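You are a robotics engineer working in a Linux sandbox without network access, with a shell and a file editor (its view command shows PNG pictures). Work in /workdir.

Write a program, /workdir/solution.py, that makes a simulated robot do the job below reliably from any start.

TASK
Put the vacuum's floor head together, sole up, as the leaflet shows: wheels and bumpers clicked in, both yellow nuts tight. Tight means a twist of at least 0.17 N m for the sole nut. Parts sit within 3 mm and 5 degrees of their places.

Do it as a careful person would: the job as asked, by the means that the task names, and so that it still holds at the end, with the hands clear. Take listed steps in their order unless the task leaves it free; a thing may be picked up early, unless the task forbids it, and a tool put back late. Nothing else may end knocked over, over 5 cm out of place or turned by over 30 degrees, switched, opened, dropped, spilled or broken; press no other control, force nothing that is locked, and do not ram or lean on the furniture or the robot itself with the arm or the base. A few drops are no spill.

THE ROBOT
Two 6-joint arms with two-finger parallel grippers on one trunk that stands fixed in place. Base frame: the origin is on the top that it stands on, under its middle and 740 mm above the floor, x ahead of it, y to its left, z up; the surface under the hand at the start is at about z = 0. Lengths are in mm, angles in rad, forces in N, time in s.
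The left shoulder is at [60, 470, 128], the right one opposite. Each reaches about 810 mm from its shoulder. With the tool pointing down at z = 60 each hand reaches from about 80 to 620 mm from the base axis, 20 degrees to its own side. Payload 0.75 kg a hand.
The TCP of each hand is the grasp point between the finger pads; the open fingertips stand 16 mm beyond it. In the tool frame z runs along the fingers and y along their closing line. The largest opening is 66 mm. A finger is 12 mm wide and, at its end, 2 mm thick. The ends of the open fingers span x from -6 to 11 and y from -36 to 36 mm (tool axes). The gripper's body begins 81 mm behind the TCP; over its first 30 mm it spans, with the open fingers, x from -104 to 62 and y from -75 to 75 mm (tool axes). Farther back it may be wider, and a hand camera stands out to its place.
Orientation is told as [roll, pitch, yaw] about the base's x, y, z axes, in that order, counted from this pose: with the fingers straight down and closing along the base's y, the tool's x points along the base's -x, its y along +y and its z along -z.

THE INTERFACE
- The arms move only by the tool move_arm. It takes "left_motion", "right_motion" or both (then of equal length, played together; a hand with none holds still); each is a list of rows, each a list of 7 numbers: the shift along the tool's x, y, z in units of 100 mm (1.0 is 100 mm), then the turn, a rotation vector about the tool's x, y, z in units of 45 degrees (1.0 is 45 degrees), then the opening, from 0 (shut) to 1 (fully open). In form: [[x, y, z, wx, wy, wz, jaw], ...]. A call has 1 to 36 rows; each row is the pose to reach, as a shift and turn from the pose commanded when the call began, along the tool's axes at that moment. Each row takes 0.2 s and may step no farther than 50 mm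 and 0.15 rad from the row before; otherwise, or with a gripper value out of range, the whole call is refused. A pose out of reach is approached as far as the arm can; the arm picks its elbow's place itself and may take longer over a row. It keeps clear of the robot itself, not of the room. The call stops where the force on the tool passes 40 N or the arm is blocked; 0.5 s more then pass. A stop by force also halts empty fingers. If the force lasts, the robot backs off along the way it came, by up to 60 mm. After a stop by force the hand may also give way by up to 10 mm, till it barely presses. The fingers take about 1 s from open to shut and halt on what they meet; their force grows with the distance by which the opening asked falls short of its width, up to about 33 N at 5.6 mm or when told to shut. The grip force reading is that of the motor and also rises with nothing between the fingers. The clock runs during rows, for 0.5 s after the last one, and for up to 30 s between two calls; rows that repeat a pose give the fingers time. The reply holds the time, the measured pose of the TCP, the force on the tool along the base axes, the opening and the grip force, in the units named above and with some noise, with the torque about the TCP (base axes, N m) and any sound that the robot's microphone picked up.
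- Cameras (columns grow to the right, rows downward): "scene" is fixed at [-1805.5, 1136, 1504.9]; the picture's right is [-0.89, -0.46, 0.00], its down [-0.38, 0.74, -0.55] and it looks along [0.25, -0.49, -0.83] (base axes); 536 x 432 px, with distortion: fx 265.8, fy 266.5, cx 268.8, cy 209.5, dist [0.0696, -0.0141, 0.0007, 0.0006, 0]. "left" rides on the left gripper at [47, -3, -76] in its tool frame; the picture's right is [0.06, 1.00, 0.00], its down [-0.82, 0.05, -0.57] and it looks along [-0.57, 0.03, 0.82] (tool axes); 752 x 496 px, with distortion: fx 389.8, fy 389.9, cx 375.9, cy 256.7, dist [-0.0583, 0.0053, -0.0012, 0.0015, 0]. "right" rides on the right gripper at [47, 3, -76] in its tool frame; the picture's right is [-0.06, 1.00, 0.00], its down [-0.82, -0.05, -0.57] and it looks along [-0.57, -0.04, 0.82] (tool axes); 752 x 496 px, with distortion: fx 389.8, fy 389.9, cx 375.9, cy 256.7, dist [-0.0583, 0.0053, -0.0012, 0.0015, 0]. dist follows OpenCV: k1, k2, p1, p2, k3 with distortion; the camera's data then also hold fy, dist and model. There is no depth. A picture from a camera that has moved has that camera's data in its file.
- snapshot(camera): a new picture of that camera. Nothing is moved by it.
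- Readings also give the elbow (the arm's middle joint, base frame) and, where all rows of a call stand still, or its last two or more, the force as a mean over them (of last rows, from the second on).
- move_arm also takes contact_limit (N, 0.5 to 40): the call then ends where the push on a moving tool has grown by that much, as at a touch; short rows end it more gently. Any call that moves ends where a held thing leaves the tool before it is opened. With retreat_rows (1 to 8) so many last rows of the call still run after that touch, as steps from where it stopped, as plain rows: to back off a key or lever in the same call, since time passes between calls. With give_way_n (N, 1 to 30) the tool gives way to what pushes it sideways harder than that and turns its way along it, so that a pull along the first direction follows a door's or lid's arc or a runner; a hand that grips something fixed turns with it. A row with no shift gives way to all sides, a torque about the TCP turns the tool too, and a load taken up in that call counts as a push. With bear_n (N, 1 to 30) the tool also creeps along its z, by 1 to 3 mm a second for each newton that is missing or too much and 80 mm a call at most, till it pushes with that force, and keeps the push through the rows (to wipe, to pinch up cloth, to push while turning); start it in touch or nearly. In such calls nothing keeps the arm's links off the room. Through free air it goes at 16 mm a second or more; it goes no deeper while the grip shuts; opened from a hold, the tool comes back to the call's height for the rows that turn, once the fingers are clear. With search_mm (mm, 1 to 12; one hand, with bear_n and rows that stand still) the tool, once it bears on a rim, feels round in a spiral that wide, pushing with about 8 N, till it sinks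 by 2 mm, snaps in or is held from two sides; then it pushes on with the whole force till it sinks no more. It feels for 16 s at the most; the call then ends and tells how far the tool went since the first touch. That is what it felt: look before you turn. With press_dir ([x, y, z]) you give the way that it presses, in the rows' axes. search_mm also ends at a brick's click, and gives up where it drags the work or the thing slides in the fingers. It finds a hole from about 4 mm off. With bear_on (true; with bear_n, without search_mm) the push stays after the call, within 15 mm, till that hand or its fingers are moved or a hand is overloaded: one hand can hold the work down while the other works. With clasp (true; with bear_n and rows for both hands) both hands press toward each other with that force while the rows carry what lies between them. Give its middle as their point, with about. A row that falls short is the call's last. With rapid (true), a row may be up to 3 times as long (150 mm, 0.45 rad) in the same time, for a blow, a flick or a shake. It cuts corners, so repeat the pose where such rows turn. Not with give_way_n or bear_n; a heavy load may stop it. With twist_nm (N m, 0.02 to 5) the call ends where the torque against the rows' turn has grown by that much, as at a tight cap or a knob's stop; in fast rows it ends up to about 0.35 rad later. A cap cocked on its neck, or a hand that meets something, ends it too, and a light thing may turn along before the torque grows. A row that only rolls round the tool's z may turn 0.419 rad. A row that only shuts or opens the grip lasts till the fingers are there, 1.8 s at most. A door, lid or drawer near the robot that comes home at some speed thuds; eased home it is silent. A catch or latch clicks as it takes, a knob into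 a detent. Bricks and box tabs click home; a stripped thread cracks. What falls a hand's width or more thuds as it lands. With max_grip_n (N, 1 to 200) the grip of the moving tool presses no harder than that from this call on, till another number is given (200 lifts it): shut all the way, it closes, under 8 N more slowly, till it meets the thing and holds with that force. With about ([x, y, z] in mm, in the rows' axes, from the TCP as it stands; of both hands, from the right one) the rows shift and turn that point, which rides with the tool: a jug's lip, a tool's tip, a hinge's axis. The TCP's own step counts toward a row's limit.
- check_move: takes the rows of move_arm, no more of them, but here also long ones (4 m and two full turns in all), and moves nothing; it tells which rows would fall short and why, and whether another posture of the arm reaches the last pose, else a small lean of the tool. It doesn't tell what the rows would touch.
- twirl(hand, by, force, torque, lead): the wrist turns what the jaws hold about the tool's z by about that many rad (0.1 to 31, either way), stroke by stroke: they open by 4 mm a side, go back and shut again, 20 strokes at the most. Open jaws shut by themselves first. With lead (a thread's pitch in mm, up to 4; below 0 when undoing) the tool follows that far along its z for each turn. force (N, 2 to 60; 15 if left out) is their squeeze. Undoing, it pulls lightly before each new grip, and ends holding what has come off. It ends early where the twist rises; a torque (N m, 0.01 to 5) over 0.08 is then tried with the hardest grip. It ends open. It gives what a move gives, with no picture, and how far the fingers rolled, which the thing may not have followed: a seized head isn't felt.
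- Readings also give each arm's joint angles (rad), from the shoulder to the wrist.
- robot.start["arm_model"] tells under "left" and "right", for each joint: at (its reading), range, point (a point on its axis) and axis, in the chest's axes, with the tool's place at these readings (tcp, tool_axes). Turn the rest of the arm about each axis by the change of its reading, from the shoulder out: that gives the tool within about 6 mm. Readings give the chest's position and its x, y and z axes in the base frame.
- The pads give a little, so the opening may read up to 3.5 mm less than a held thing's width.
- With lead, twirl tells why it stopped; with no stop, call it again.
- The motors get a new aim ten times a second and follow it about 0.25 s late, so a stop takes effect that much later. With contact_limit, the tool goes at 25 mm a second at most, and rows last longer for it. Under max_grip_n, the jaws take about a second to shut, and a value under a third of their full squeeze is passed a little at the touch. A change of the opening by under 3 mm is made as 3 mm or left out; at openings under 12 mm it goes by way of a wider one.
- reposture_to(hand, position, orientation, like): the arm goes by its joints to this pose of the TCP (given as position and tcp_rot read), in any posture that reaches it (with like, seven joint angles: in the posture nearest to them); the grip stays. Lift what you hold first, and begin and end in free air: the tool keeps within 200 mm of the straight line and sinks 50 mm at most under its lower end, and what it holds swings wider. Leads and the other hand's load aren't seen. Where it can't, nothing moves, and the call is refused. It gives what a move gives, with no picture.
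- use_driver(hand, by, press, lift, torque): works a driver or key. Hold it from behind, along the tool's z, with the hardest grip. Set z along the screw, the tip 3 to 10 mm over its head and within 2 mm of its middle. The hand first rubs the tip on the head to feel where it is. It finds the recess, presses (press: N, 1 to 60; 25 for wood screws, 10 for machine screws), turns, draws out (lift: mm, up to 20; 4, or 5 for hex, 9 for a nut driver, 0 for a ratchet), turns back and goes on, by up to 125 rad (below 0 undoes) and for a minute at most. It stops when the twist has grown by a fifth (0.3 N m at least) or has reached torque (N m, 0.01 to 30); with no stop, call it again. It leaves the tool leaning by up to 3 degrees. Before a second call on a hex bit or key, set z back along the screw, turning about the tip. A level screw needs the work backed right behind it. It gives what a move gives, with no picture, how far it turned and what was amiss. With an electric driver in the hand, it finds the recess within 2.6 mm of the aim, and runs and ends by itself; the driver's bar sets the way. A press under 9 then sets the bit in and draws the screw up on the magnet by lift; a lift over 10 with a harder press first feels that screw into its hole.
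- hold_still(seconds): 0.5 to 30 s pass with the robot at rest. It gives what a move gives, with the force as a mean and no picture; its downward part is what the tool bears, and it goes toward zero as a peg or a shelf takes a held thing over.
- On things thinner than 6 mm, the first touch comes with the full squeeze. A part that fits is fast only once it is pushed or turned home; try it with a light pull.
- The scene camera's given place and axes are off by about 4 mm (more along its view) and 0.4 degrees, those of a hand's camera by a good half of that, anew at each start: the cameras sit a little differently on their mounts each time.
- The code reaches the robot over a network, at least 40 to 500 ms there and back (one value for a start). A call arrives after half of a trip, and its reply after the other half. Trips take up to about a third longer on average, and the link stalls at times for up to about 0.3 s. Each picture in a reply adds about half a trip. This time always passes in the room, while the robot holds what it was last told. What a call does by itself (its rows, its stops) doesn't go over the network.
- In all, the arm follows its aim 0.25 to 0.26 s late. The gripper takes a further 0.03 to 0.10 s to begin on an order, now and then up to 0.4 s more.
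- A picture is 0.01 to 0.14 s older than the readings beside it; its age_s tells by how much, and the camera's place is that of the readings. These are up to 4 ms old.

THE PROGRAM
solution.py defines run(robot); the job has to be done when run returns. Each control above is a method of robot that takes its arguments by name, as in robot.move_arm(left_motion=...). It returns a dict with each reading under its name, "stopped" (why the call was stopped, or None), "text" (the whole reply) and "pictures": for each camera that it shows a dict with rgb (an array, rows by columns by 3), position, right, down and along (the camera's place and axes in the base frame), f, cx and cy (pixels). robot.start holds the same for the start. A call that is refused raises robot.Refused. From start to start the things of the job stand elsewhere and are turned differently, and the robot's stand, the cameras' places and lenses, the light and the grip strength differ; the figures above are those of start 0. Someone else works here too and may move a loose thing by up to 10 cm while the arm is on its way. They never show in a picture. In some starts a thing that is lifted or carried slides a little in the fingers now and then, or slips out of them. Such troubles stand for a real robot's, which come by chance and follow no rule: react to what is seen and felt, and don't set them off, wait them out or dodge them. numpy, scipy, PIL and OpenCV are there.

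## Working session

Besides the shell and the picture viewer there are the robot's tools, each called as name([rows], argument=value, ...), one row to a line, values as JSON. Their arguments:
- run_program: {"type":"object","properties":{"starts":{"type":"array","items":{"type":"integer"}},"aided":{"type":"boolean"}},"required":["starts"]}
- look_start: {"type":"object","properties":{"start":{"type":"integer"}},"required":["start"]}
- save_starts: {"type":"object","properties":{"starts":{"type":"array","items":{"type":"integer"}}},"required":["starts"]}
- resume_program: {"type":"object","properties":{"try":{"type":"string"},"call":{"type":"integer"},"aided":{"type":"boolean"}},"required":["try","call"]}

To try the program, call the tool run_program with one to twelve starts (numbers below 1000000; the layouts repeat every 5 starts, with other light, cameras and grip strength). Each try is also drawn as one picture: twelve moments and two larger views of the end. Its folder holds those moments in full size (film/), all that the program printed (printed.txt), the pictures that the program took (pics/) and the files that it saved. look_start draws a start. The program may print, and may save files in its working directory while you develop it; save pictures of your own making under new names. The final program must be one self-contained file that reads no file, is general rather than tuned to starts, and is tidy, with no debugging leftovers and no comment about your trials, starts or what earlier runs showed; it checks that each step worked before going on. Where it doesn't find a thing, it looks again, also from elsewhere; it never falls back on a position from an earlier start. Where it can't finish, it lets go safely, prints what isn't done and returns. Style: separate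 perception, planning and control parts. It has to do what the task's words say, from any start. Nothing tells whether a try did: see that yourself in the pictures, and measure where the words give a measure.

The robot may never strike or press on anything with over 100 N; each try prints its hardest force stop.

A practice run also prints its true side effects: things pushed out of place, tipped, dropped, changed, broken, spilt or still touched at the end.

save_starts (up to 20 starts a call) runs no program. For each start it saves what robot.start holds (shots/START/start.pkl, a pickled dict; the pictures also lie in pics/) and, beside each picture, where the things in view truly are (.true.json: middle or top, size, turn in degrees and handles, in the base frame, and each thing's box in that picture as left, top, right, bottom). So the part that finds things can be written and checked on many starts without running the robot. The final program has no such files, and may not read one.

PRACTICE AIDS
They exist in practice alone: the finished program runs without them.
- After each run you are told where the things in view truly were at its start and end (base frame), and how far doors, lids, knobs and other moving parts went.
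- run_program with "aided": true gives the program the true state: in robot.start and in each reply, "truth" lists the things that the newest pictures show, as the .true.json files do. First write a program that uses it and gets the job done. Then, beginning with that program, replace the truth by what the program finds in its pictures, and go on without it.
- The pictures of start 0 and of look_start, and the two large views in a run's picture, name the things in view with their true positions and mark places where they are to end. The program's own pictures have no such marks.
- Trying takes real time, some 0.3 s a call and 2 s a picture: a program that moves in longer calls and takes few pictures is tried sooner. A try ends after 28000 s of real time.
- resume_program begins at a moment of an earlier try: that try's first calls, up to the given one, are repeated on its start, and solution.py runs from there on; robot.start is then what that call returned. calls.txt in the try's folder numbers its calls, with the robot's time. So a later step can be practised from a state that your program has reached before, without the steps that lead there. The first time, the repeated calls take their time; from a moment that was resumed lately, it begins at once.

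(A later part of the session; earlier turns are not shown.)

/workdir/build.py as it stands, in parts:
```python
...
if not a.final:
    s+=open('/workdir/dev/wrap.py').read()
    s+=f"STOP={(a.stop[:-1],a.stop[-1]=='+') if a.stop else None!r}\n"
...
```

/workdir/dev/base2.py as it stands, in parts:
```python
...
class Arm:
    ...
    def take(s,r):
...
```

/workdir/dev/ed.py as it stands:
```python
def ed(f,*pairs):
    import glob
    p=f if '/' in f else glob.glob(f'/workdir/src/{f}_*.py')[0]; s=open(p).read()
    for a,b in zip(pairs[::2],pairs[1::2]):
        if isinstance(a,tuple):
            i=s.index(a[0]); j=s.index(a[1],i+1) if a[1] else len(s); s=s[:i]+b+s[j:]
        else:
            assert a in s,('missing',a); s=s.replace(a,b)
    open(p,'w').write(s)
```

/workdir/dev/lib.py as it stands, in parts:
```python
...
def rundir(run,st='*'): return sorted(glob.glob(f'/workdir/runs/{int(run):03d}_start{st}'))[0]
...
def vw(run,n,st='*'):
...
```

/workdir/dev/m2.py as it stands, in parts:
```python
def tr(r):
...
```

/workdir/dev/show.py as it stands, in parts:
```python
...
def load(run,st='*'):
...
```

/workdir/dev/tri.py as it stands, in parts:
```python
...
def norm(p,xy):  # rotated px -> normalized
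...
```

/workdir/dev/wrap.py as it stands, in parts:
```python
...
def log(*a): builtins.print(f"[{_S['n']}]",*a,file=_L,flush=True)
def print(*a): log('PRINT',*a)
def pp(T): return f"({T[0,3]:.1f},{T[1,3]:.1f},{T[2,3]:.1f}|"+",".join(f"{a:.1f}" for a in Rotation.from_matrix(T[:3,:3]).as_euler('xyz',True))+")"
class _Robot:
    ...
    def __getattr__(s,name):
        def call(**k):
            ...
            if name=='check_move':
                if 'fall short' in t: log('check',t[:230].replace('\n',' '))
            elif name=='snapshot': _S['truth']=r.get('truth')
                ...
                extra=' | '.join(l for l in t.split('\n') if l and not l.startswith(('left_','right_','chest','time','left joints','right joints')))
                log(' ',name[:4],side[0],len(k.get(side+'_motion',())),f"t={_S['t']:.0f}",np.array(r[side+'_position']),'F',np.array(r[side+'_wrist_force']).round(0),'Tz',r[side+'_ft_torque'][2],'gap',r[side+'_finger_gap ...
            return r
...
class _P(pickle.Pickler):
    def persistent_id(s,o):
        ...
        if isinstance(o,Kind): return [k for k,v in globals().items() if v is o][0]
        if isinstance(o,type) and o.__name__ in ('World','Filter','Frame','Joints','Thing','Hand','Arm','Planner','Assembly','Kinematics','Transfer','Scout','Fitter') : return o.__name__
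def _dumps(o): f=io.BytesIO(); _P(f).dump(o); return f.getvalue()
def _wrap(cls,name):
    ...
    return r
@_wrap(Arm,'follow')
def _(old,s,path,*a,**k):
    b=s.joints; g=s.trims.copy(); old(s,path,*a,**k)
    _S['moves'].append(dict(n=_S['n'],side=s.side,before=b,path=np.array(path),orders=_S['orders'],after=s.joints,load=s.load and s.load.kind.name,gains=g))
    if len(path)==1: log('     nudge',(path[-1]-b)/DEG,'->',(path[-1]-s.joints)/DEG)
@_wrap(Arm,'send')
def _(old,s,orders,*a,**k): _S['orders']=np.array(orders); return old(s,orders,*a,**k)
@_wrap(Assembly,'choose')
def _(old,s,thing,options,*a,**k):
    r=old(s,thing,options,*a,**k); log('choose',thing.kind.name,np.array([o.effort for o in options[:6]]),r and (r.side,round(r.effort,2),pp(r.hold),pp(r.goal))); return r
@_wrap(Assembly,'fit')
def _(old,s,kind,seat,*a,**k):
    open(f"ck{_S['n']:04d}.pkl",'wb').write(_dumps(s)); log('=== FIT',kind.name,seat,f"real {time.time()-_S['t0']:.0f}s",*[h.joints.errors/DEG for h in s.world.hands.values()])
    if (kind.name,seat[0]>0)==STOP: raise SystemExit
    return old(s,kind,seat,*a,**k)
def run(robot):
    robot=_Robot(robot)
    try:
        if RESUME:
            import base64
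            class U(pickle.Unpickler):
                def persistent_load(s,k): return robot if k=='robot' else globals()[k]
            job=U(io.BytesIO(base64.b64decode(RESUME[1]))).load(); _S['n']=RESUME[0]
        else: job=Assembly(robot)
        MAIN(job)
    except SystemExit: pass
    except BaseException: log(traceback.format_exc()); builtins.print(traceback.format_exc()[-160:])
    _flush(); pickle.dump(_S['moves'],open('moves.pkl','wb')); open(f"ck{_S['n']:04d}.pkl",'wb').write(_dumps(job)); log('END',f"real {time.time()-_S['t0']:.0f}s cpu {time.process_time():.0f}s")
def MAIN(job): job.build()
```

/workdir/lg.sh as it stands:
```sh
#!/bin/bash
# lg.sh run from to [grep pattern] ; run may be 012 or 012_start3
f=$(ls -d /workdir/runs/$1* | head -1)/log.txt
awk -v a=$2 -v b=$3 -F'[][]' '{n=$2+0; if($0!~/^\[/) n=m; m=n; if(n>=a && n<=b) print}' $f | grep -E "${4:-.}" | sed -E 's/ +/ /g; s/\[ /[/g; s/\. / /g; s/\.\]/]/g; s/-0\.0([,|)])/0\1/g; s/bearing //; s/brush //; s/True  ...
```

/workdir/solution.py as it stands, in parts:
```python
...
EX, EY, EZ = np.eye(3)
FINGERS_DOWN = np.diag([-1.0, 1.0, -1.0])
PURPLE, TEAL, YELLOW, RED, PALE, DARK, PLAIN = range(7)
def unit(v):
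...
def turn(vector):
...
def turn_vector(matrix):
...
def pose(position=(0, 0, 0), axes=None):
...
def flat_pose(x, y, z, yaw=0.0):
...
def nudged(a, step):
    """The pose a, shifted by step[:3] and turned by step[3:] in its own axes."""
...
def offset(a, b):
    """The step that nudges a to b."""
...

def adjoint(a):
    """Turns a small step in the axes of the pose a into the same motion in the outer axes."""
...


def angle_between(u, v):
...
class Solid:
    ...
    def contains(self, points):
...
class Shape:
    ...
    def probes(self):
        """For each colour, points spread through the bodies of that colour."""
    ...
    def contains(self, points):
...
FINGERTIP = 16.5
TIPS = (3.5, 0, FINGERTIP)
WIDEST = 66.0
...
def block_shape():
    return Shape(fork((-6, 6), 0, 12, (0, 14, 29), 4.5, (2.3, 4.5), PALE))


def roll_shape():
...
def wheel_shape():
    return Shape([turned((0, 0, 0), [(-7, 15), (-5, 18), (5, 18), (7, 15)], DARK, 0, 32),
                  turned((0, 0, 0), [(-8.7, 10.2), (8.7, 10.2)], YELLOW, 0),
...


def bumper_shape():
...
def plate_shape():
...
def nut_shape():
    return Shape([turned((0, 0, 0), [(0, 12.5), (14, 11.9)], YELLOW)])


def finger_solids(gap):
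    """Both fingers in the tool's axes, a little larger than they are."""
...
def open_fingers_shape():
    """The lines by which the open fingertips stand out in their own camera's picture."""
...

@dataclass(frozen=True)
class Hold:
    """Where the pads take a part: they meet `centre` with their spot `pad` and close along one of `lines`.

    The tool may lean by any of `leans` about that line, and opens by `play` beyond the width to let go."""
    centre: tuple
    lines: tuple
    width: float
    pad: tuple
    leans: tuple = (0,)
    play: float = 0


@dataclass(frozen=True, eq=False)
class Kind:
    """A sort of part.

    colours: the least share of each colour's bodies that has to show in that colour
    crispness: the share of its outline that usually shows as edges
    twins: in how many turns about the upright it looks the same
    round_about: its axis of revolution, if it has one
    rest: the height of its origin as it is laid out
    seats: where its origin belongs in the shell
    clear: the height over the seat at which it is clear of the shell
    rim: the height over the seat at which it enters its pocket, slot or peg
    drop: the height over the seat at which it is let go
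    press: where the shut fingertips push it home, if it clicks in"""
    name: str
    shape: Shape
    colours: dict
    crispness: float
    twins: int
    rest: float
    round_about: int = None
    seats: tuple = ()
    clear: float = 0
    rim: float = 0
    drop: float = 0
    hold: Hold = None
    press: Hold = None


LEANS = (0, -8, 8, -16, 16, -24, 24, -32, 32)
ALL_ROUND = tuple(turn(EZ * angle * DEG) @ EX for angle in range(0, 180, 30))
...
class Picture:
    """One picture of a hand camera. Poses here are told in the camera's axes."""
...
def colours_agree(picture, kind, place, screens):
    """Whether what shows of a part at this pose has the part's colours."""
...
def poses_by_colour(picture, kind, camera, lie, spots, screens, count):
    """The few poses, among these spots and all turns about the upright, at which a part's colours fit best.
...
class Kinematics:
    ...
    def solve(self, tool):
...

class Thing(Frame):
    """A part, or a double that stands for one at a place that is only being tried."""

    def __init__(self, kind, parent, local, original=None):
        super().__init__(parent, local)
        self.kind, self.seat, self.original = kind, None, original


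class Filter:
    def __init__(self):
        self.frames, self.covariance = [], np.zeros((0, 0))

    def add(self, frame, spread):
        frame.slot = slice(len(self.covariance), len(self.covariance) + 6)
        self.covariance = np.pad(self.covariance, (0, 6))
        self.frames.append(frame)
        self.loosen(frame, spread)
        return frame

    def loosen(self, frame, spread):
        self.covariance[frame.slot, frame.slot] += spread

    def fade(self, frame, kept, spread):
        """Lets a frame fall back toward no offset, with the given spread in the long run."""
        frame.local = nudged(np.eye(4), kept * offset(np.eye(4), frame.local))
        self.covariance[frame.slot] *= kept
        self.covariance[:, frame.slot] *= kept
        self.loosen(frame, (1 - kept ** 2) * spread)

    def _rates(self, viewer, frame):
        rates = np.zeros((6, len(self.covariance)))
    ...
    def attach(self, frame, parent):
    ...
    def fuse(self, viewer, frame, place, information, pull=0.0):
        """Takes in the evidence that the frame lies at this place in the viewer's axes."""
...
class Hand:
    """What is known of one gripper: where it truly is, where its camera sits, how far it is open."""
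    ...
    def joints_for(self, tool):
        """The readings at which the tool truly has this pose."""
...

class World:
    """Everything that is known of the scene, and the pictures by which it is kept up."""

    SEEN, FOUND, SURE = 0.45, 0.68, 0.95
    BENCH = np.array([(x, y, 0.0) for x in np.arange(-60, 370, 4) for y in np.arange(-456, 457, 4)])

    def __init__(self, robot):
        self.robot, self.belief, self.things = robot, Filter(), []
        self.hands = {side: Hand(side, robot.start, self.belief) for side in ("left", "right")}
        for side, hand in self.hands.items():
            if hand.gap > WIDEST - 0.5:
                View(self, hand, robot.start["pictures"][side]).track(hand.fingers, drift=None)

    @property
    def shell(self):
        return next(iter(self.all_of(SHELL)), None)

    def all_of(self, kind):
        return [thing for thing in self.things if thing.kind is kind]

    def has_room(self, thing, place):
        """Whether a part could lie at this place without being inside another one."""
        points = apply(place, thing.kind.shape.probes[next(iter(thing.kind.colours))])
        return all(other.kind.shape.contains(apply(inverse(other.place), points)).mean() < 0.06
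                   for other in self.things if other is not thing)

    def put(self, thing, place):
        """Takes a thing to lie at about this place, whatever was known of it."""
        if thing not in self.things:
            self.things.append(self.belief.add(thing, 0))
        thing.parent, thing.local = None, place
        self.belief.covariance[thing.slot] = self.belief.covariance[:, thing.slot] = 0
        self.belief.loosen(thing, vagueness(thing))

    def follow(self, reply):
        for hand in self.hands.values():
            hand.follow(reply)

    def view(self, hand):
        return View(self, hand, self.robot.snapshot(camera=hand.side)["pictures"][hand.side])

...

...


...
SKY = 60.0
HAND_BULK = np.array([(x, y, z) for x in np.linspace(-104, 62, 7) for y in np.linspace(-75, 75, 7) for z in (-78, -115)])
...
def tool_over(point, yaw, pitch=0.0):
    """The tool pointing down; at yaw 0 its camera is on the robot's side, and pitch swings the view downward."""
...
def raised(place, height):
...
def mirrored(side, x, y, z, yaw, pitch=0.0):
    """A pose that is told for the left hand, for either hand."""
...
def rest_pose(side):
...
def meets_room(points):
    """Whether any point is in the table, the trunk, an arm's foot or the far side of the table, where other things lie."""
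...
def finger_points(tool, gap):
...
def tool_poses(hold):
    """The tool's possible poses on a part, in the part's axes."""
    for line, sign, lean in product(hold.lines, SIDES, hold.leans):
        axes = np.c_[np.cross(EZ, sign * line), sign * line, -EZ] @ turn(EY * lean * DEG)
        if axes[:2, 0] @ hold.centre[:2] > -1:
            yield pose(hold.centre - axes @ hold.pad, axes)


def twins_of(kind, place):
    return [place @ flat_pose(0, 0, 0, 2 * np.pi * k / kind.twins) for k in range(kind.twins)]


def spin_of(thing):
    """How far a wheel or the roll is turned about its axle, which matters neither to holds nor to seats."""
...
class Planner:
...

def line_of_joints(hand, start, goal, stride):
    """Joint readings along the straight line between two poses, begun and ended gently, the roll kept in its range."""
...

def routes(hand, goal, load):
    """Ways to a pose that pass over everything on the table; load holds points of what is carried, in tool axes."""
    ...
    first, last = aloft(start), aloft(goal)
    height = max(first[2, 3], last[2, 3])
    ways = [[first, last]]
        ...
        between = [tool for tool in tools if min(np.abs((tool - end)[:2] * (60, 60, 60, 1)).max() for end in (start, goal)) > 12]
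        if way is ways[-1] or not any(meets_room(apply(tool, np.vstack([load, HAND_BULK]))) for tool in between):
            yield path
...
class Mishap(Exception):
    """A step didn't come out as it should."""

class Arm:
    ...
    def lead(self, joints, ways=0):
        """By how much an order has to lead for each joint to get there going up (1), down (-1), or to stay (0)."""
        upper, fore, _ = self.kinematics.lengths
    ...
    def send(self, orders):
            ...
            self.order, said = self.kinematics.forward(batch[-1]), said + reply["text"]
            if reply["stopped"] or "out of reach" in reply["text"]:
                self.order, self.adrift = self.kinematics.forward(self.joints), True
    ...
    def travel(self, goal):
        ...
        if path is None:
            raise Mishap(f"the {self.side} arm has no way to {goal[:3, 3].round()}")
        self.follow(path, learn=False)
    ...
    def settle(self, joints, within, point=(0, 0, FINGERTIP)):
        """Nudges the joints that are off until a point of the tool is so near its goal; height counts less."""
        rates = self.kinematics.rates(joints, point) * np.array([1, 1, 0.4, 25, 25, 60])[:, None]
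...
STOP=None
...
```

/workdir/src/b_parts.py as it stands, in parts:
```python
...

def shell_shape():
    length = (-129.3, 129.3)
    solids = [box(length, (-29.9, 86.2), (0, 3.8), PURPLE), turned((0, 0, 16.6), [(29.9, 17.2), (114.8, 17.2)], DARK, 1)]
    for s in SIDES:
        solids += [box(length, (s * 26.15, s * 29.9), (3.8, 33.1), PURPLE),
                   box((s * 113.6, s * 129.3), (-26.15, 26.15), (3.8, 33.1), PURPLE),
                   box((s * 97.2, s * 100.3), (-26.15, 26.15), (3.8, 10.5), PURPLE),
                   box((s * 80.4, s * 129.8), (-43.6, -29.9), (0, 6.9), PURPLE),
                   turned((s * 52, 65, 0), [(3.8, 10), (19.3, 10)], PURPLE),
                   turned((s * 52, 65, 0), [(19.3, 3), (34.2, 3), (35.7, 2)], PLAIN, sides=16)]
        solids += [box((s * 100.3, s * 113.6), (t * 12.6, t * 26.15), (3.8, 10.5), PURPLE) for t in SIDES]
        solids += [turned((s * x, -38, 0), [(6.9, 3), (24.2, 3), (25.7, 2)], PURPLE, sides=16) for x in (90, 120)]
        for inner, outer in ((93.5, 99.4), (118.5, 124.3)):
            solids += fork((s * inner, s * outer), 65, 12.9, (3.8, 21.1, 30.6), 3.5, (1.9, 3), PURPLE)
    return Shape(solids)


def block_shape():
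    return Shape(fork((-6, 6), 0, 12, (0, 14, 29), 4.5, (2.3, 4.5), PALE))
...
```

```bash
cd /workdir && ./lg.sh 021 439 600 'move|lag|TRUTH| q ' 330 | sed "s/\.0\([],]\)/\1/g" | awk '/move/{printf "\n%s",$0;next}{sub(/^\[[0-9]*\]/,"");printf "%s",$0}' | head -90
```

```text
[499] move r 2 t=959 [185.1 -59.9 51.5] F [2 6 0] Tz -0.02 gap 31.0 0.0 
[500] move r 2 t=960 [185 -59.9 51.4] F [0 3 -1] Tz -0.03 gap 31.0 0.0  lag 0.09
[502] move r 4 t=962 [185.2 -52.5 56.9] F [0 -3 -2] Tz -0.02 gap 31.0 0.0 
[503] move r 4 t=964 [185.8 -53.2 56.9] F [-2 -4 -3] Tz -0.02 gap 31.0 0.1 
[504] move r 4 t=966 [186.4 -52.3 56.2] F [-1 -5 -3] Tz 0.02 gap 31.0 0.1 
[505] move r 4 t=967 [185.5 -53.2 54.2] F [-0 1 -4] Tz -0.02 gap 31.0 0.1 
[506] move r 4 t=969 [185.1 -53.7 52.3] F [-0 -2 -4] Tz -0.04 gap 31.0 0.1 
[507] move r 4 t=970 [185.2 -53.3 52.5] F [0 -1 -4] Tz -0.01 gap 31.0 0.0 
[508] move r 4 t=972 [185.5 -53.2 53.4] F [-2 -3 -4] Tz -0.05 gap 31.0 0.1 
[509] move r 4 t=974 [185.4 -53.3 51 ] F [-0 -1 -4] Tz -0.02 gap 31.0 0.0 
[510] move r 4 t=975 [185.4 -53.6 50.8] F [0 5 -3] Tz -0.04 gap 31.0 0.0 
[511] move r 4 t=977 [185.1 -54.7 50.5] F [0 3 -3] Tz -0.04 gap 31.0 0.1 
[512] move r 2 t=978 [185.1 -54.6 50.7] F [-0 -1 1] Tz -0.06 gap 23.2 33.1 
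[513] move r 6 t=980 [185.3 -54.6 50.8] F [1 2 -0] Tz 0.15 gap 23.2 33.2  lag 1.02 TRUTH ([159, -7, 18], -89, 0) ([189, -59, 32], 89, 0) q 7.0
[514] move r 6 t=982 [185 -55 50.9] F [0 3 1] Tz 0.2 gap 23.2 32.6  lag 1.2 TRUTH ([158, -7, 18], -89, 0) ([188, -59, 32], 81, 0) q 14.8
[515] move r 6 t=984 [185.3 -54.6 50.6] F [2 5 0] Tz 0.35 gap 23.2 32.6  lag 1.67 TRUTH ([158, -7, 18], -89, 0) ([188, -58, 32], 74, 0) q 22.3
[516] move r 6 t=986 [184.8 -55 50.7] F [1 2 0] Tz 0.27 gap 23.2 32.7  lag 1.48 TRUTH ([158, -7, 18], -90, 0) ([187, -59, 32], 66, 0) q 30.5
[517] move r 6 t=988 [184.2 -55.3 50.8] F [0 2 -0] Tz 0.28 gap 23.2 33.2  lag 1.71 TRUTH ([157, -7, 18], -90, 0) ([186, -59, 32], 58, 0) q 38.3
[518] move r 6 t=990 [184.9 -54.5 50.8] F [2 6 -1] Tz 0.43 gap 23.2 32.8  lag 1.68 TRUTH ([157, -6, 18], -90, 0) ([186, -58, 32], 50, 0) q 46.3
[519] move r 6 t=992 [183.8 -55 50.6] F [1 2 -0] Tz 0.32 gap 23.2 33.2  lag 1.63 TRUTH ([157, -5, 18], -91, 0) ([185, -58, 32], 43, 0) q 54.4
[520] move r 6 t=994 [183.8 -55.1 50.6] F [1 4 -0] Tz 0.29 gap 23.8 32.7  lag 1.35 TRUTH ([156, -5, 18], -92, 0) ([184, -58, 32], 41, 0) q 62.7
[521] move r 6 t=996 [183.9 -55.1 50.7] F [1 6 -1] Tz 0.32 gap 23.8 32.6  lag 1.81 TRUTH ([156, -5, 18], -93, 0) ([182, -58, 32], 40, 0) q 70.2
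[522] move r 6 t=998 [185 -55.5 50.8] F [0 2 -0] Tz 0.11 gap 23.6 32.8  lag 0.6 TRUTH ([155, -4, 18], -93, 0) ([182, -58, 32], 39, 0) q 79.4
[523] move r 6 t=1000 [185.4 -55.7 50.7] F [0 -3 0] Tz 0.23 gap 23.2 33.2  lag 1.4 TRUTH ([155, -4, 18], -94, 0) ([181, -58, 32], 38, 0) q 86.6
[524] move r 6 t=1002 [184.4 -55.4 50.6] F [1 2 0] Tz 0.3 gap 23.2 33.3  lag 1.2 TRUTH ([153, -2, 18], -95, 0) ([178, -56, 32], 37, 0) q 94.8
[525] move r 2 t=1004 [184.3 -53.8 51 ] F [2 5 -2] Tz 0.1 gap 31.3 0.0 
[526] move l 7 t=1006 [124.7 120.8 86.9] F [1 -1 -3] Tz -0.05 gap 0.0 19.7 
[527] move r 2 t=1007 [184.4 -53.6 51.4] F [2 6 -2] Tz 0.07 gap 31.3 0.0 
[528] move r 6 t=1009 [183.6 -53.7 51.9] F [-2 -4 -5] Tz -0.03 gap 31.3 0.0  lag 0.18
[530] move r 4 t=1012 [183.9 -54.2 51.5] F [-2 -1 -4] Tz -0.04 gap 31.3 0.2 
[531] move r 4 t=1013 [184.3 -53.9 51.5] F [2 7 -2] Tz 0.02 gap 31.3 0.1 
[532] move r 4 t=1015 [184.7 -54.2 51.6] F [2 7 -2] Tz 0.0 gap 31.3 0.4 
[533] move r 4 t=1016 [184.8 -54.1 51.7] F [2 8 -0] Tz -0.06 gap 31.3 0.0 
[534] move r 4 t=1018 [185.3 -53.9 51.4] F [3 9 -0] Tz 0.02 gap 31.3 0.0 
[535] move r 4 t=1020 [184.9 -54.8 51.7] F [1 5 -1] Tz 0.0 gap 31.3 0.1 
[536] move r 4 t=1021 [185.3 -54.4 51.7] F [3 12 -1] Tz -0.03 gap 31.3 0.2 
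[537] move r 4 t=1023 [185 -55.1 51 ] F [-1 0 -3] Tz 0.01 gap 31.3 0.8 
[538] move r 4 t=1024 [185.4 -54.7 51.2] F [0 3 -2] Tz 0.0 gap 31.3 0.0 
[539] move r 4 t=1026 [185.3 -55.1 51.2] F [1 4 -2] Tz -0.02 gap 31.3 0.3 
[540] move r 2 t=1028 [185.1 -54.7 51.5] F [1 4 -2] Tz -0.07 gap 0.0 23.3 
[541] move r 4 t=1029 [185.4 -54.3 51.5] F [1 6 -2] Tz 0.04 gap 0.0 24.0  lag 0.41 TRUTH ([164, -23, 18], -94, 0) ([190, -78, 32], 37, 0) q 1.6
[542] move r 4 t=1031 [185.9 -54.4 52.5] F [-2 -7 -6] Tz 0.07 gap 0.0 24.0  lag 0.51 TRUTH ([164, -23, 18], -94, 0) ([190, -78, 32], 37, 0) q 3.5
[543] move r 5 t=1032 [185.4 -53.8 53 ] F [-1 3 -2] Tz 0.06 gap 0.0 23.7  lag 1.02 TRUTH ([164, -23, 18], -94, 0) ([190, -78, 32], 37, 0) q 6.0
[544] move r 5 t=1034 [185.7 -54.1 53.1] F [2 7 -0] Tz 0.05 gap 0.0 24.0  lag 1.06 TRUTH ([164, -23, 18], -94, 0) ([190, -78, 32], 37, 0) q 8.9
[545] move r 6 t=1036 [186.1 -54.2 53.2] F [2 7 -0] Tz 0.09 gap 0.0 23.8  lag 0.78 TRUTH ([164, -23, 18], -94, 0) ([190, -78, 32], 37, 0) q 13.2
[546] move r 5 t=1038 [186 -53.9 53.3] F [1 4 -2] Tz 0.0 gap 0.0 24.0  lag 0.48 TRUTH ([164, -23, 18], -94, 0) ([190, -78, 32], 37, 0) q 17.5
```

```bash
cd /workdir
cat > /tmp/t.py <<'E'
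exec(open('/workdir/dev/lib.py').read())
M={m['n']:m for m in pickle.load(open(rundir(14)+'/moves.pkl','rb'))}
for n in (182,192,242,288,295,305,354,363):
    v=vw(14,n); W=v.world; h=W.hands[v.c['side']]; t=[t for t in W.things if t.parent is h.tool][0]; m=M[n-1]
    def rel(q):
        P=inverse(W.shell.place)@h.kinematics.forward(q+h.joints.errors)@h.tool.local@t.local
        s=min(t.kind.seats,key=lambda s:np.linalg.norm(s-P[:3,3])); return P[:3,3]-s-(0,0,t.kind.rim),np.round(wrap(heading(P),np.pi)/DEG,1)
    print(n,t.kind.name,'before',*rel(m['before']),'planned',*rel(m['path'][-1]),'after',*rel(m['after']),'dq',(m['after']-m['before'])/DEG)
E
python3 /tmp/t.py
```

```text
182 wheel before [1.18 0.26 3.83] -0.3 planned [ 0.05  0.01 -4.05] -0.3 after [ 0.92  0.17 -1.06] -0.3 dq [-0.03  0.54 -0.13  0.1   0.01 -0.05]
192 wheel before [0.22 0.21 1.64] -0.0 planned [-0.74 -0.   -4.92] -0.0 after [-0.17 -0.09 -2.95] -0.0 dq [-0.08  0.32  0.26  0.18 -0.37 -0.09]
242 wheel before [ 0.64 -0.03  2.76] 0.3 planned [-1.22 -0.58 -5.59] 0.3 after [-0.69 -0.33 -4.35] 0.3 dq [ 0.01  1.03  0.02  0.02 -0.11 -0.01]
288 bumper before [ 0.66 -0.1   1.97] -0.1 planned [-1.24 -0.32 -4.88] -0.1 after [ 0.17  0.18 -1.51] 0.1 dq [-0.02  0.5   0.03  0.13 -0.17 -0.25]
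295 bumper before [0.49 0.23 2.59] -0.0 planned [-1.68 -0.03 -5.26] -0.0 after [ 0.43  0.56 -1.91] 0.1 dq [ 0.1   0.72 -0.03 -0.11 -0.24  0.01]
305 bumper before [ 0.78 -0.26  2.59] -0.0 planned [-1.51 -0.53 -5.65] -0.0 after [-0.58 -0.44 -5.05] -0.1 dq [ 0.01  1.32 -0.21 -0.01  0.1   0.1 ]
354 bumper before [-0.41 -0.03  2.91] 0.0 planned [ 1.82 -0.45 -4.9 ] 0.0 after [ 0.83 -0.09 -1.42] -0.0 dq [ 0.02  0.68  0.01 -0.08 -0.02  0.12]
363 bumper before [-0.74  0.16  2.87] -0.0 planned [ 1.43 -0.25 -4.76] -0.0 after [ 0.9  -0.53 -3.17] -0.0 dq [ 0.01  0.98 -0.    0.1   0.01 -0.04]
```

```bash
cd /workdir && cat > dev/refine.py <<'E'
# refine.py shape_function KIND run... : linearised refinement of the numeric literals of a shape over stored views
exec(open('/workdir/dev/lib.py').read())
import re,inspect
fn,kind=sys.argv[1],globals()[sys.argv[2]]
src=inspect.getsource(globals()[fn]); lits=sys.argv[3].split(',')
def make(l,d):
    g=dict(globals()); exec(re.sub(r'(?<![\w.])'+re.escape(l)+r'(?![\w.])',f'({l}+{d})',src),g); return g[fn]()
from scipy.spatial import cKDTree
base=kind.shape; D=[]
for l in lits:
    s=make(l,0.01); d,i=cKDTree(np.c_[s.points,np.abs(s.tangents)*5]).query(np.c_[base.points,np.abs(base.tangents)*5]); m=s.points[i]-base.points
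    m-=base.tangents*(m*base.tangents).sum(1,keepdims=True); m[np.linalg.norm(m,axis=1)>0.05]=0; D.append(m/0.01)
D=np.array(D); tree=cKDTree(base.points); A=np.zeros((len(lits),)*2); b=np.zeros(len(lits)); ms=[]
for run in sys.argv[4:]:
    run,_,st=run.partition('_')
    for f in sorted(glob.glob(rundir(run,st or '*')+'/v*.pkl')):
        v=vw(run,int(f[-8:-4]),st or '*')
        for t in v.world.all_of(kind):
            guess,spread=v.belief.relative(v.camera,t)
            if np.linalg.norm(guess[:3,3])>160+base.radius or guess[2,3]<0: continue
            sc=v.screens(t); fit=fit_shape(v.picture,base,guess,spread+spread_of(2,1),sc,2)
            if fit.merit/kind.crispness<0.8: continue
            ms.append(fit.match); o=Outline(v.picture,base,fit.place,sc); idx=tree.query(o.points)[1]
            wh,cl=v.picture.edges_near(o.pixels,o.normals,o.colours,4); lk=cl*np.exp(-.5*(wh/1.6)**2); sh=cl*lk/(lk.sum(1,keepdims=True)+.15)*o.weights[:,None]/4
            w=sh.sum(1); r=(sh*wh).sum(1)
            Jp=np.array([((v.picture.project(apply(fit.place,o.points+0.01*d[idx]))-o.pixels)*o.normals).sum(1)/0.01 for d in D]).T; J=o.rates(fit.place)
            H=np.linalg.inv(J.T@(J*w[:,None])+np.linalg.inv(spread_of(5,3))); C=Jp.T@(J*w[:,None])
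            A+=Jp.T@(Jp*w[:,None])-C@H@C.T; b+=Jp.T@r-C@H@J.T@r
C=np.linalg.inv(A+np.eye(len(lits))/0.4**2); x=C@b
print(len(ms),'views, match',np.mean(ms).round(4)); print(' '.join(f'{l}->{float(l)+d:.2f}({s:.2f})' for l,d,s in zip(lits,x,np.sqrt(np.diag(C)))))
E
python3 dev/refine.py shell_shape SHELL 129.3,29.9,86.2,3.8,16.6,17.2,114.8,26.15,33.1,113.6,97.2,100.3,10.5,80.4,129.8,43.6,6.9,52,65,19.3,34.2,35.7,12.6,38,24.2,25.7,90,120,93.5,99.4,118.5,124.3,12.9,21.1,30.6,3.5,1.9 12 14 15
```

```text
57 views, match 0.5543
129.3->129.41(0.11) 29.9->29.72(0.04) 86.2->86.47(0.09) 3.8->3.21(0.10) 16.6->16.59(0.11) 17.2->17.07(0.03) 114.8->115.10(0.12) 26.15->26.18(0.03) 33.1->33.09(0.11) 113.6->113.64(0.10) 97.2->97.33(0.11) 100.3->100.24(0.12) 10.5->10.12(0.14) 80.4->80.39(0.20) 129.8->129.66(0.12) 43.6->43.48(0.08) 6.9->6.94(0.18) 52->51.93(0.07) 65->65.08(0.07) 19.3->19.10(0.11) 34.2->34.02(0.18) 35.7->35.53(0.16) 12.6->12.66(0.09) 38->37.81(0.08) 24.2->24.43(0.21) 25.7->25.72(0.18) 90->90.02(0.13) 120->120.01(0.12) 93.5->93.49(0.09) 99.4->99.39(0.10) 118.5->118.53(0.11) 124.3->124.36(0.11) 12.9->12.98(0.04) 21.1->20.99(0.18) 30.6->30.39(0.11) 3.5->3.38(0.05) 1.9->1.93(0.07)
```

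```bash
cd /workdir && (python3 dev/refine.py plate_shape PLATE 130,30,19.5,4.9,19.3,35.2,35,22,33,7.7,96.3,39,65,31,9.5,77,14,52,3.6 12 15 & python3 dev/refine.py bumper_shape BUMPER 24,7,15,3.5 12 13 14; python3 dev/refine.py block_shape BLOCK 6,12,14,29,4.5,2.3 10 12 13; python3 dev/refine.py wheel_shape WHEEL 7,15,5,18,8.7,10.2,3 12 13 14;  python3 dev/refine.py nut_shape NUT 12.5,14,11.9 12 15; wait); cat > dev/zb.py <<'E'
# zb.py run... : height of each part over the shell by vision alone, minus the true height
exec(open('/workdir/dev/lib.py').read())
import collections
N={'bearing block':BLOCK,'brush roll':ROLL,'rear wheel':WHEEL,'rubber bumper':BUMPER,'sole plate':PLATE,'sole nut':NUT}; out=collections.defaultdict(list)
for run in sys.argv[1:]:
    run,_,st=run.partition('_')
    for f in sorted(glob.glob(rundir(run,st or '*')+'/v*.pkl')):
        v=vw(run,int(f[-8:-4]),st or '*'); W=v.world
        if not W.shell or not v.c['truth']: continue
        def fit(t):
            g,s=v.belief.relative(v.camera,t); r=fit_shape(v.picture,t.kind.shape,g,s+unrest(t,3,1)+spread_of(2,.3),v.screens(t),2); return r.place if r.merit/t.kind.crispness>(.5 if t.kind is PLATE else .85) else None
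        near=[t for t in W.things if t.kind is not SHELL and np.linalg.norm((t.place-v.camera.place)[:3,3])<150 and np.linalg.norm((t.place-W.shell.place)[:2,3])<140]
        S=fit(W.shell) if near else None
        if S is None: continue
        for t in near:
            P=fit(t); tr=[x for x in v.c['truth'] if N.get(x['name']) is t.kind and np.linalg.norm(x['centre']-apply(t.place,t.kind.shape.middle))<12]
            if P is not None and tr: out[t.kind.name,t.parent not in(None,W.shell)].append(apply(inverse(S)@P,t.kind.shape.middle)[2]-tr[0]['centre'][2])
for k,x in sorted(out.items()): print(k,len(x),np.median(x).round(2),np.std(x).round(2))
E
cat > /tmp/e.py <<'E'
exec(open('/workdir/dev/ed.py').read())
ed('b',('def shell_shape','def block_shape'),'''def shell_shape():
    length, foot, floor, top = (-129.4, 129.4), 0.9, 4.1, 34
    solids = [box(length, (-29.7, 86.4), (foot, floor), PURPLE), turned((0, 0, 17.5), [(29.7, 17.1), (115, 17.1)], DARK, 1)]
    for s in SIDES:
        solids += [box(length, (s * 26.2, s * 29.7), (floor, top), PURPLE),
                   box((s * 113.6, s * 129.4), (-26.2, 26.2), (floor, top), PURPLE),
                   box((s * 97.3, s * 100.3), (-26.2, 26.2), (floor, 11), PURPLE),
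                   box((s * 80.4, s * 129.6), (-43.5, -29.7), (foot, 7.9), PURPLE),
                   turned((s * 52, 65, 0), [(floor, 10), (20, 10)], PURPLE),
                   turned((s * 52, 65, 0), [(20, 3), (34.9, 3), (36.4, 2)], PLAIN, sides=16)]
        solids += [box((s * 100.3, s * 113.6), (t * 12.6, t * 26.2), (floor, 11), PURPLE) for t in SIDES]
        solids += [turned((s * x, -37.8, 0), [(7.9, 3), (25.2, 3), (26.6, 2)], PURPLE, sides=16) for x in (90, 120)]
        for inner, outer in ((93.5, 99.4), (118.5, 124.4)):
            solids += fork((s * inner, s * outer), 65, 13, (floor, 21.9, 31.3), 3.4, (1.9, 3), PURPLE)
    return Shape(solids)


''')
E
python3 /tmp/e.py; python3 dev/zb.py 12 13 14 15
```

```text
11 views, match 0.5734
130->129.68(0.30) 30->29.96(0.16) 19.5->19.71(0.14) 4.9->5.04(0.10) 19.3->19.15(0.11) 35.2->35.36(0.11) 35->35.05(0.10) 22->21.91(0.11) 33->32.79(0.12) 7.7->7.28(0.18) 96.3->96.55(0.23) 39->39.19(0.11) 65->65.12(0.17) 31->31.00(0.40) 9.5->9.50(0.21) 77->77.02(0.22) 14->13.84(0.28) 52->52.09(0.15) 3.6->3.71(0.06)
38 views, match 0.7043
24->23.98(0.14) 7->6.97(0.04) 15->14.99(0.09) 3.5->3.57(0.03)
44 views, match 0.6639
6->5.93(0.05) 12->12.05(0.08) 14->14.04(0.22) 29->28.89(0.28) 4.5->4.43(0.04) 2.3->2.56(0.04)
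55 views, match 0.4995
7->7.17(0.03) 15->14.78(0.08) 5->5.07(0.02) 18->18.09(0.05) 8.7->8.62(0.03) 10.2->10.17(0.06) 3->2.90(0.03)
7 views, match 0.4297
12.5->12.35(0.21) 14->13.86(0.31) 11.9->12.05(0.18)
('bearing block', False) 15 -0.3 0.66
('bearing block', True) 4 -0.47 0.33
('brush roll', False) 5 -0.69 0.14
('brush roll', True) 2 -0.34 0.19
('bumper', False) 7 -0.67 0.43
('bumper', True) 19 -2.65 1.41
('nut', True) 3 -2.5 0.24
('sole plate', False) 3 1.42 0.84
('sole plate', True) 3 0.21 0.15
('wheel', False) 11 1.04 0.79
('wheel', True) 12 0.1 0.4
```

```bash
cd /workdir && cp -r src /tmp/src_old && cat > /tmp/e.py <<'E'
exec(open('/workdir/dev/ed.py').read())
ed('b',"[(0, 12.5), (14, 11.9)]","[(0, 12.1), (13.7, 11.75)]",
"(0, 14, 29), 4.5, (2.3, 4.5)","(0, 14, 29), 4.45, (2.55, 4.5)",
"[(-7, 15), (-5, 18), (5, 18), (7, 15)]","[(-7.1, 14.8), (-5, 18.1), (5, 18.1), (7.1, 14.8)]",
("@dataclass(frozen=True)\nclass Hold",None),'''@dataclass(frozen=True)
class Hold:
    """Where the fingers meet a part: at `centre`, with their spot `pad`, closing along one of `lines`.

    The tool may lean by any of `leans` about that line, and opens by `play` beyond the width to let go."""
    centre: tuple
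    lines: tuple
    width: float
    pad: tuple
    leans: tuple = (0,)
    play: float = 0


@dataclass(frozen=True, eq=False)
class Kind:
    """A sort of part.

    colours: the least share of each colour's bodies that has to show in that colour
    crispness: the share of its outline that usually shows as edges
    twins: in how many turns about the upright it looks the same
    rest: the height of its origin as it is laid out
    round_about: its axis of revolution, if it has one
    seats: where its origin belongs in the shell
    clear, rim, drop: the heights over the seat at which it is clear of the shell, enters its guide, and is let go
    press: where the shut fingertips push it home, if it clicks in
    detour: how much effort it is worth to save setting it down on the way"""
    name: str
    shape: Shape
    colours: dict
    crispness: float
    twins: int = 1
    rest: float = 0
    round_about: int = None
    seats: tuple = ()
    clear: float = 0
    rim: float = 0
    drop: float = 0
    hold: Hold = None
    press: Hold = None
    detour: float = np.inf


LEANS = (0, -8, 8, -16, 16, -24, 24, -32, 32)
ALL_ROUND = tuple(turn(EZ * angle * DEG) @ EX for angle in range(0, 180, 30))

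SHELL = Kind("shell", shell_shape(), {PURPLE: 0.3}, crispness=0.5)
BLOCK = Kind("bearing block", block_shape(), {PALE: 0.2}, crispness=0.45, twins=2, rest=4,
             seats=((-107, 0, 4), (107, 0, 4)), clear=30, rim=7, drop=0.5, detour=2,
             hold=Hold((0, 0, 23), (EY,), 24, (5.7, 0, 10.5), LEANS, 8))
ROLL = Kind("brush roll", roll_shape(), {DARK: 0.3, RED: 0.2}, crispness=0.36, twins=2, rest=26, round_about=0,
            seats=((0, 0, 22),), clear=17, rim=16, drop=1,
            hold=Hold((0, 0, 0), (EY,), 31, (2.5, 0, 12.5), LEANS[:3], 3))
WHEEL = Kind("wheel", wheel_shape(), {DARK: 0.3, YELLOW: 0.01}, crispness=0.34, twins=2, rest=26, round_about=0,
             seats=((109, 65, 25), (-109, 65, 25)), clear=25, rim=15.5, drop=1, detour=8,
             hold=Hold((0, 0, 0), (EY,), 36, (2.5, 0, 9.5), LEANS, 8),
             press=Hold((0, 0, 18), (EX,), 0, TIPS))
BUMPER = Kind("bumper", bumper_shape(), {TEAL: 0.5}, crispness=0.52, twins=2, rest=4,
              seats=((-105, -37.8, 8), (105, -37.8, 8)), clear=26, rim=18.5, drop=7, detour=3,
              hold=Hold((0, 0, 19), (EX,), 48, (2.5, 0, 11.5), LEANS, 8),
              press=Hold((0, 0, 24), ALL_ROUND[1:], 0, TIPS, LEANS[:3]))
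PLATE = Kind("sole plate", plate_shape(), {DARK: 0.3, RED: 0.4}, crispness=0.5, rest=22,
             seats=((0, 0, 34),), clear=17, rim=16.4, drop=0.5,
             hold=Hold((18, 27.25, 2.5), (EY,), 16, (2.5, 0, 12.5), LEANS[:3], 5))
NUT = Kind("nut", nut_shape(), {YELLOW: 0.6}, crispness=0.34, twins=12, rest=4, round_about=2,
           seats=((52, 65, 25), (-52, 65, 25)), clear=17, rim=11.4, drop=5.5, detour=2,
           hold=Hold((0, 0, 9), ALL_ROUND, 24.5, (1, 0, 11.5), (0,), 7))
LEAFLET_ORDER = (BLOCK, ROLL, WHEEL, BUMPER, PLATE, NUT)
FINGERS = Kind("fingers", open_fingers_shape(), {}, crispness=0.7)


''')
ed('d',('class Thing(Frame):','class Filter'),'''class Thing(Frame):
    """A part, or a double that stands for one at a place that is only being tried."""

    def __init__(self, kind, parent, local, original=None):
        super().__init__(parent, local)
        self.kind, self.original, self.seat, self.fast = kind, original, None, False

    @property
    def held(self):
        return self.parent is not None and not isinstance(self.parent, Thing)

    @property
    def stance(self):
        """Its pose without its spin about its own axle, which matters neither to holds nor to seats."""
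        _, y, z = -self.local[2, :3] if self.held else self.place[2, :3]
        return self.place @ pose(axes=turn(-EX * np.arctan2(y, z) * (self.kind.round_about == 0)))

    def unrest(self, shift, degrees):
        """A spread that is given along and about its parent's axes, in its own axes."""
        axes = adjoint(pose(axes=self.local[:3, :3].T))
        if self.kind is SHELL:
            axes[2:5] *= 0.03
        return axes @ spread_of(shift, degrees) @ axes.T

    def vagueness(self):
        """The spread of a place that was found by colour alone."""
        return self.unrest((6, 6, 2.5), (2, 2, max(4, 300 / self.kind.shape.radius)))


''',
('class World:',None),'''class World:
    """Everything that is known of the scene."""

    BENCH = np.array([(x, y, 0.0) for x in np.arange(-60, 370, 4) for y in np.arange(-456, 457, 4)])

    def __init__(self, robot):
        self.robot, self.belief, self.things, self.clicks = robot, Filter(), [], 0
        self.hands = {side: Hand(side, robot.start, self.belief) for side in ("left", "right")}
        for side, hand in self.hands.items():
            if hand.gap > WIDEST - 0.5:
                View(self, hand, robot.start["pictures"][side]).track(hand.fingers, drift=None)

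    @property
    def shell(self):
        return next(iter(self.all_of(SHELL)), None)

    def all_of(self, kind):
        return [thing for thing in self.things if thing.kind is kind]

    def missing(self, kind):
        return max(1, len(kind.seats)) - len(self.all_of(kind))

    def follow(self, reply):
        sounds = " ".join(line for line in reply["text"].splitlines() if line.startswith("heard"))
        self.clicks += "snap" in sounds or "click" in sounds
        for hand in self.hands.values():
            hand.follow(reply)

    def view(self, hand):
        return View(self, hand, self.robot.snapshot(camera=hand.side)["pictures"][hand.side])

    def has_room(self, thing, place):
        """Whether a part could lie at this place without being inside another one."""
        points = apply(place, thing.kind.shape.probes[next(iter(thing.kind.colours))])
        return all(other.kind.shape.contains(apply(inverse(other.place), points)).mean() < 0.06
                   for other in self.things if thing not in (other, other.parent))

    def misfit(self, thing, seat):
        """How far a part is from a seat, along the shell's axes, and by what angle."""
        place = inverse(self.shell.place @ pose(seat)) @ thing.stance
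        if thing.kind.round_about == 2:
            return place[:3, 3], angle_between(place[:3, 2], EZ)
        return place[:3, 3], min(np.linalg.norm(turn_vector(twin)) for twin in twins_of(thing.kind, place))

    def sits(self, thing, seat):
        """Whether a part is in its seat, or has only to be pushed or screwed down into it."""
        (x, y, z), angle = self.misfit(thing, seat)
        return np.hypot(x, y) < 2.8 and -3 < z < 2.5 + thing.kind.drop * (not thing.fast) and angle < 5 * DEG

    def put(self, thing, place):
        """Takes a thing to lie at about this place, whatever was known of it."""
        if thing not in self.things:
            self.things.append(self.belief.add(thing, 0))
        thing.parent, thing.local = None, place
        self.belief.covariance[thing.slot] = self.belief.covariance[:, thing.slot] = 0
        self.belief.loosen(thing, thing.vagueness())

    def disturb(self, thing, shift, degrees):
        self.belief.loosen(thing, thing.unrest(shift, degrees))

    def level(self, thing):
        """Takes a part to stand level, unless the pictures speak against it."""
        up = thing.place[2, :3]
        tilt = np.cross(thing.place[:3, :3].T @ thing.stance[:3, 2], up)
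        spread = self.belief.relative(None, thing)[1][3:, 3:] + np.eye(3) * (0.3 * DEG) ** 2
        if tilt @ np.linalg.solve(spread, tilt) < 12:
            information = np.pad((np.eye(3) - np.outer(up, up)) / (0.3 * DEG) ** 2, (3, 0))
            self.belief.fuse(None, thing, nudged(thing.place, np.r_[0, 0, 0, tilt]), information)


class View:
    """A picture, and the drawing of what it shows into the world. A fit's merit is about 1 for a plain sight."""

    GLIMPSED, SEEN, FOUND, SURE = 0.3, 0.45, 0.68, 0.9
    NUDGE = (4, 4, 1), (0.5, 0.5, 3)
    SLIDE = (4, 0.7, 4), (2, 7, 2)
    SETTLING = (2.5, 2.5, 4), 4

    def __init__(self, world, hand, data):
        self.world, self.belief, self.camera, self.picture = world, world.belief, hand.camera, Picture(data)
        self.grippers = [(Shape(finger_solids(each.gap)), each.fingers) for each in world.hands.values()]

    def screens(self, thing):
        """What may stand in the way of a thing."""
        back = inverse(self.camera.place)
        others = [(other.kind.shape, other) for other in self.world.things
                  if thing.original is None or thing.original not in (other, other.parent)]
        middle = apply(back @ thing.place, thing.kind.shape.middle)
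        result = []
        for shape, frame in self.grippers + others:
            centre = apply(back @ frame.place, shape.middle)
            nearest = middle * np.clip(centre @ middle / (middle @ middle), 0, 1)
            if frame is not thing and np.linalg.norm(centre - nearest) < shape.radius + thing.kind.shape.radius + 20:
                result.append((shape, back @ frame.place))
        return result

    def fit(self, thing, extra, count=3):
        guess, spread = self.belief.relative(self.camera, thing)
        screens = self.screens(thing)
        fit = fit_shape(self.picture, thing.kind.shape, guess, spread + extra, screens, count)
        fit.merit *= (1 if colours_agree(self.picture, thing.kind, fit.place, screens) else 0.5) / thing.kind.crispness
        return fit

    def believe(self, thing, fit):
        """Fuses a fit, allowing for edges that show a little off their true place."""
        sight = fit.focus - inverse(fit.place)[:3, 3]
        floor = spread_of(0.1, 0.03)
        floor[:3, :3] += np.outer(sight, sight) * (0.8 / fit.extent) ** 2
        damping = np.linalg.inv(np.eye(6) + fit.information @ floor)
        self.belief.fuse(self.camera, thing, fit.place, damping @ fit.information, damping @ fit.pull)

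    def track(self, thing, drift=NUDGE, least=SEEN, search=False):
        """Measures a thing anew; tells whether it showed with the least merit.

        It is sought at its place, within the drift and, with search, as far off as someone may have moved it."""
        def beats(other):
            return other.merit > max(1.1 * fit.merit + 0.02, min(1.5 * least, self.FOUND))

        fit, drifted, anew = self.fit(thing, thing.unrest(0.3, 0.2), count=2), False, None
        if drift is not None and beats(moved := self.fit(thing, thing.unrest(*drift))):
            fit, drifted = moved, True
        if search and fit.merit < self.SURE:
            spots = World.BENCH[np.linalg.norm(World.BENCH[:, :2] - thing.place[:2, 3], axis=1) < 120]
            for moved, place in self.sightings(thing, [flat_pose(0, 0, thing.kind.rest)], spots, 5)[:1]:
                if beats(moved):
                    fit, anew = moved, place
        if anew is not None:
            self.world.put(thing, anew)
        elif drifted:
            self.world.disturb(thing, *drift)
        if fit.merit > least:
            self.believe(thing, fit)
        return fit.merit > least

    def sightings(self, thing, lies, spots, count):
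        """Where else a thing might lie, the likeliest first: each a fit and the guess that it began with."""
        kind, back = thing.kind, inverse(self.camera.place)
        fingers = [(shape, back @ frame.place) for shape, frame in self.grippers]
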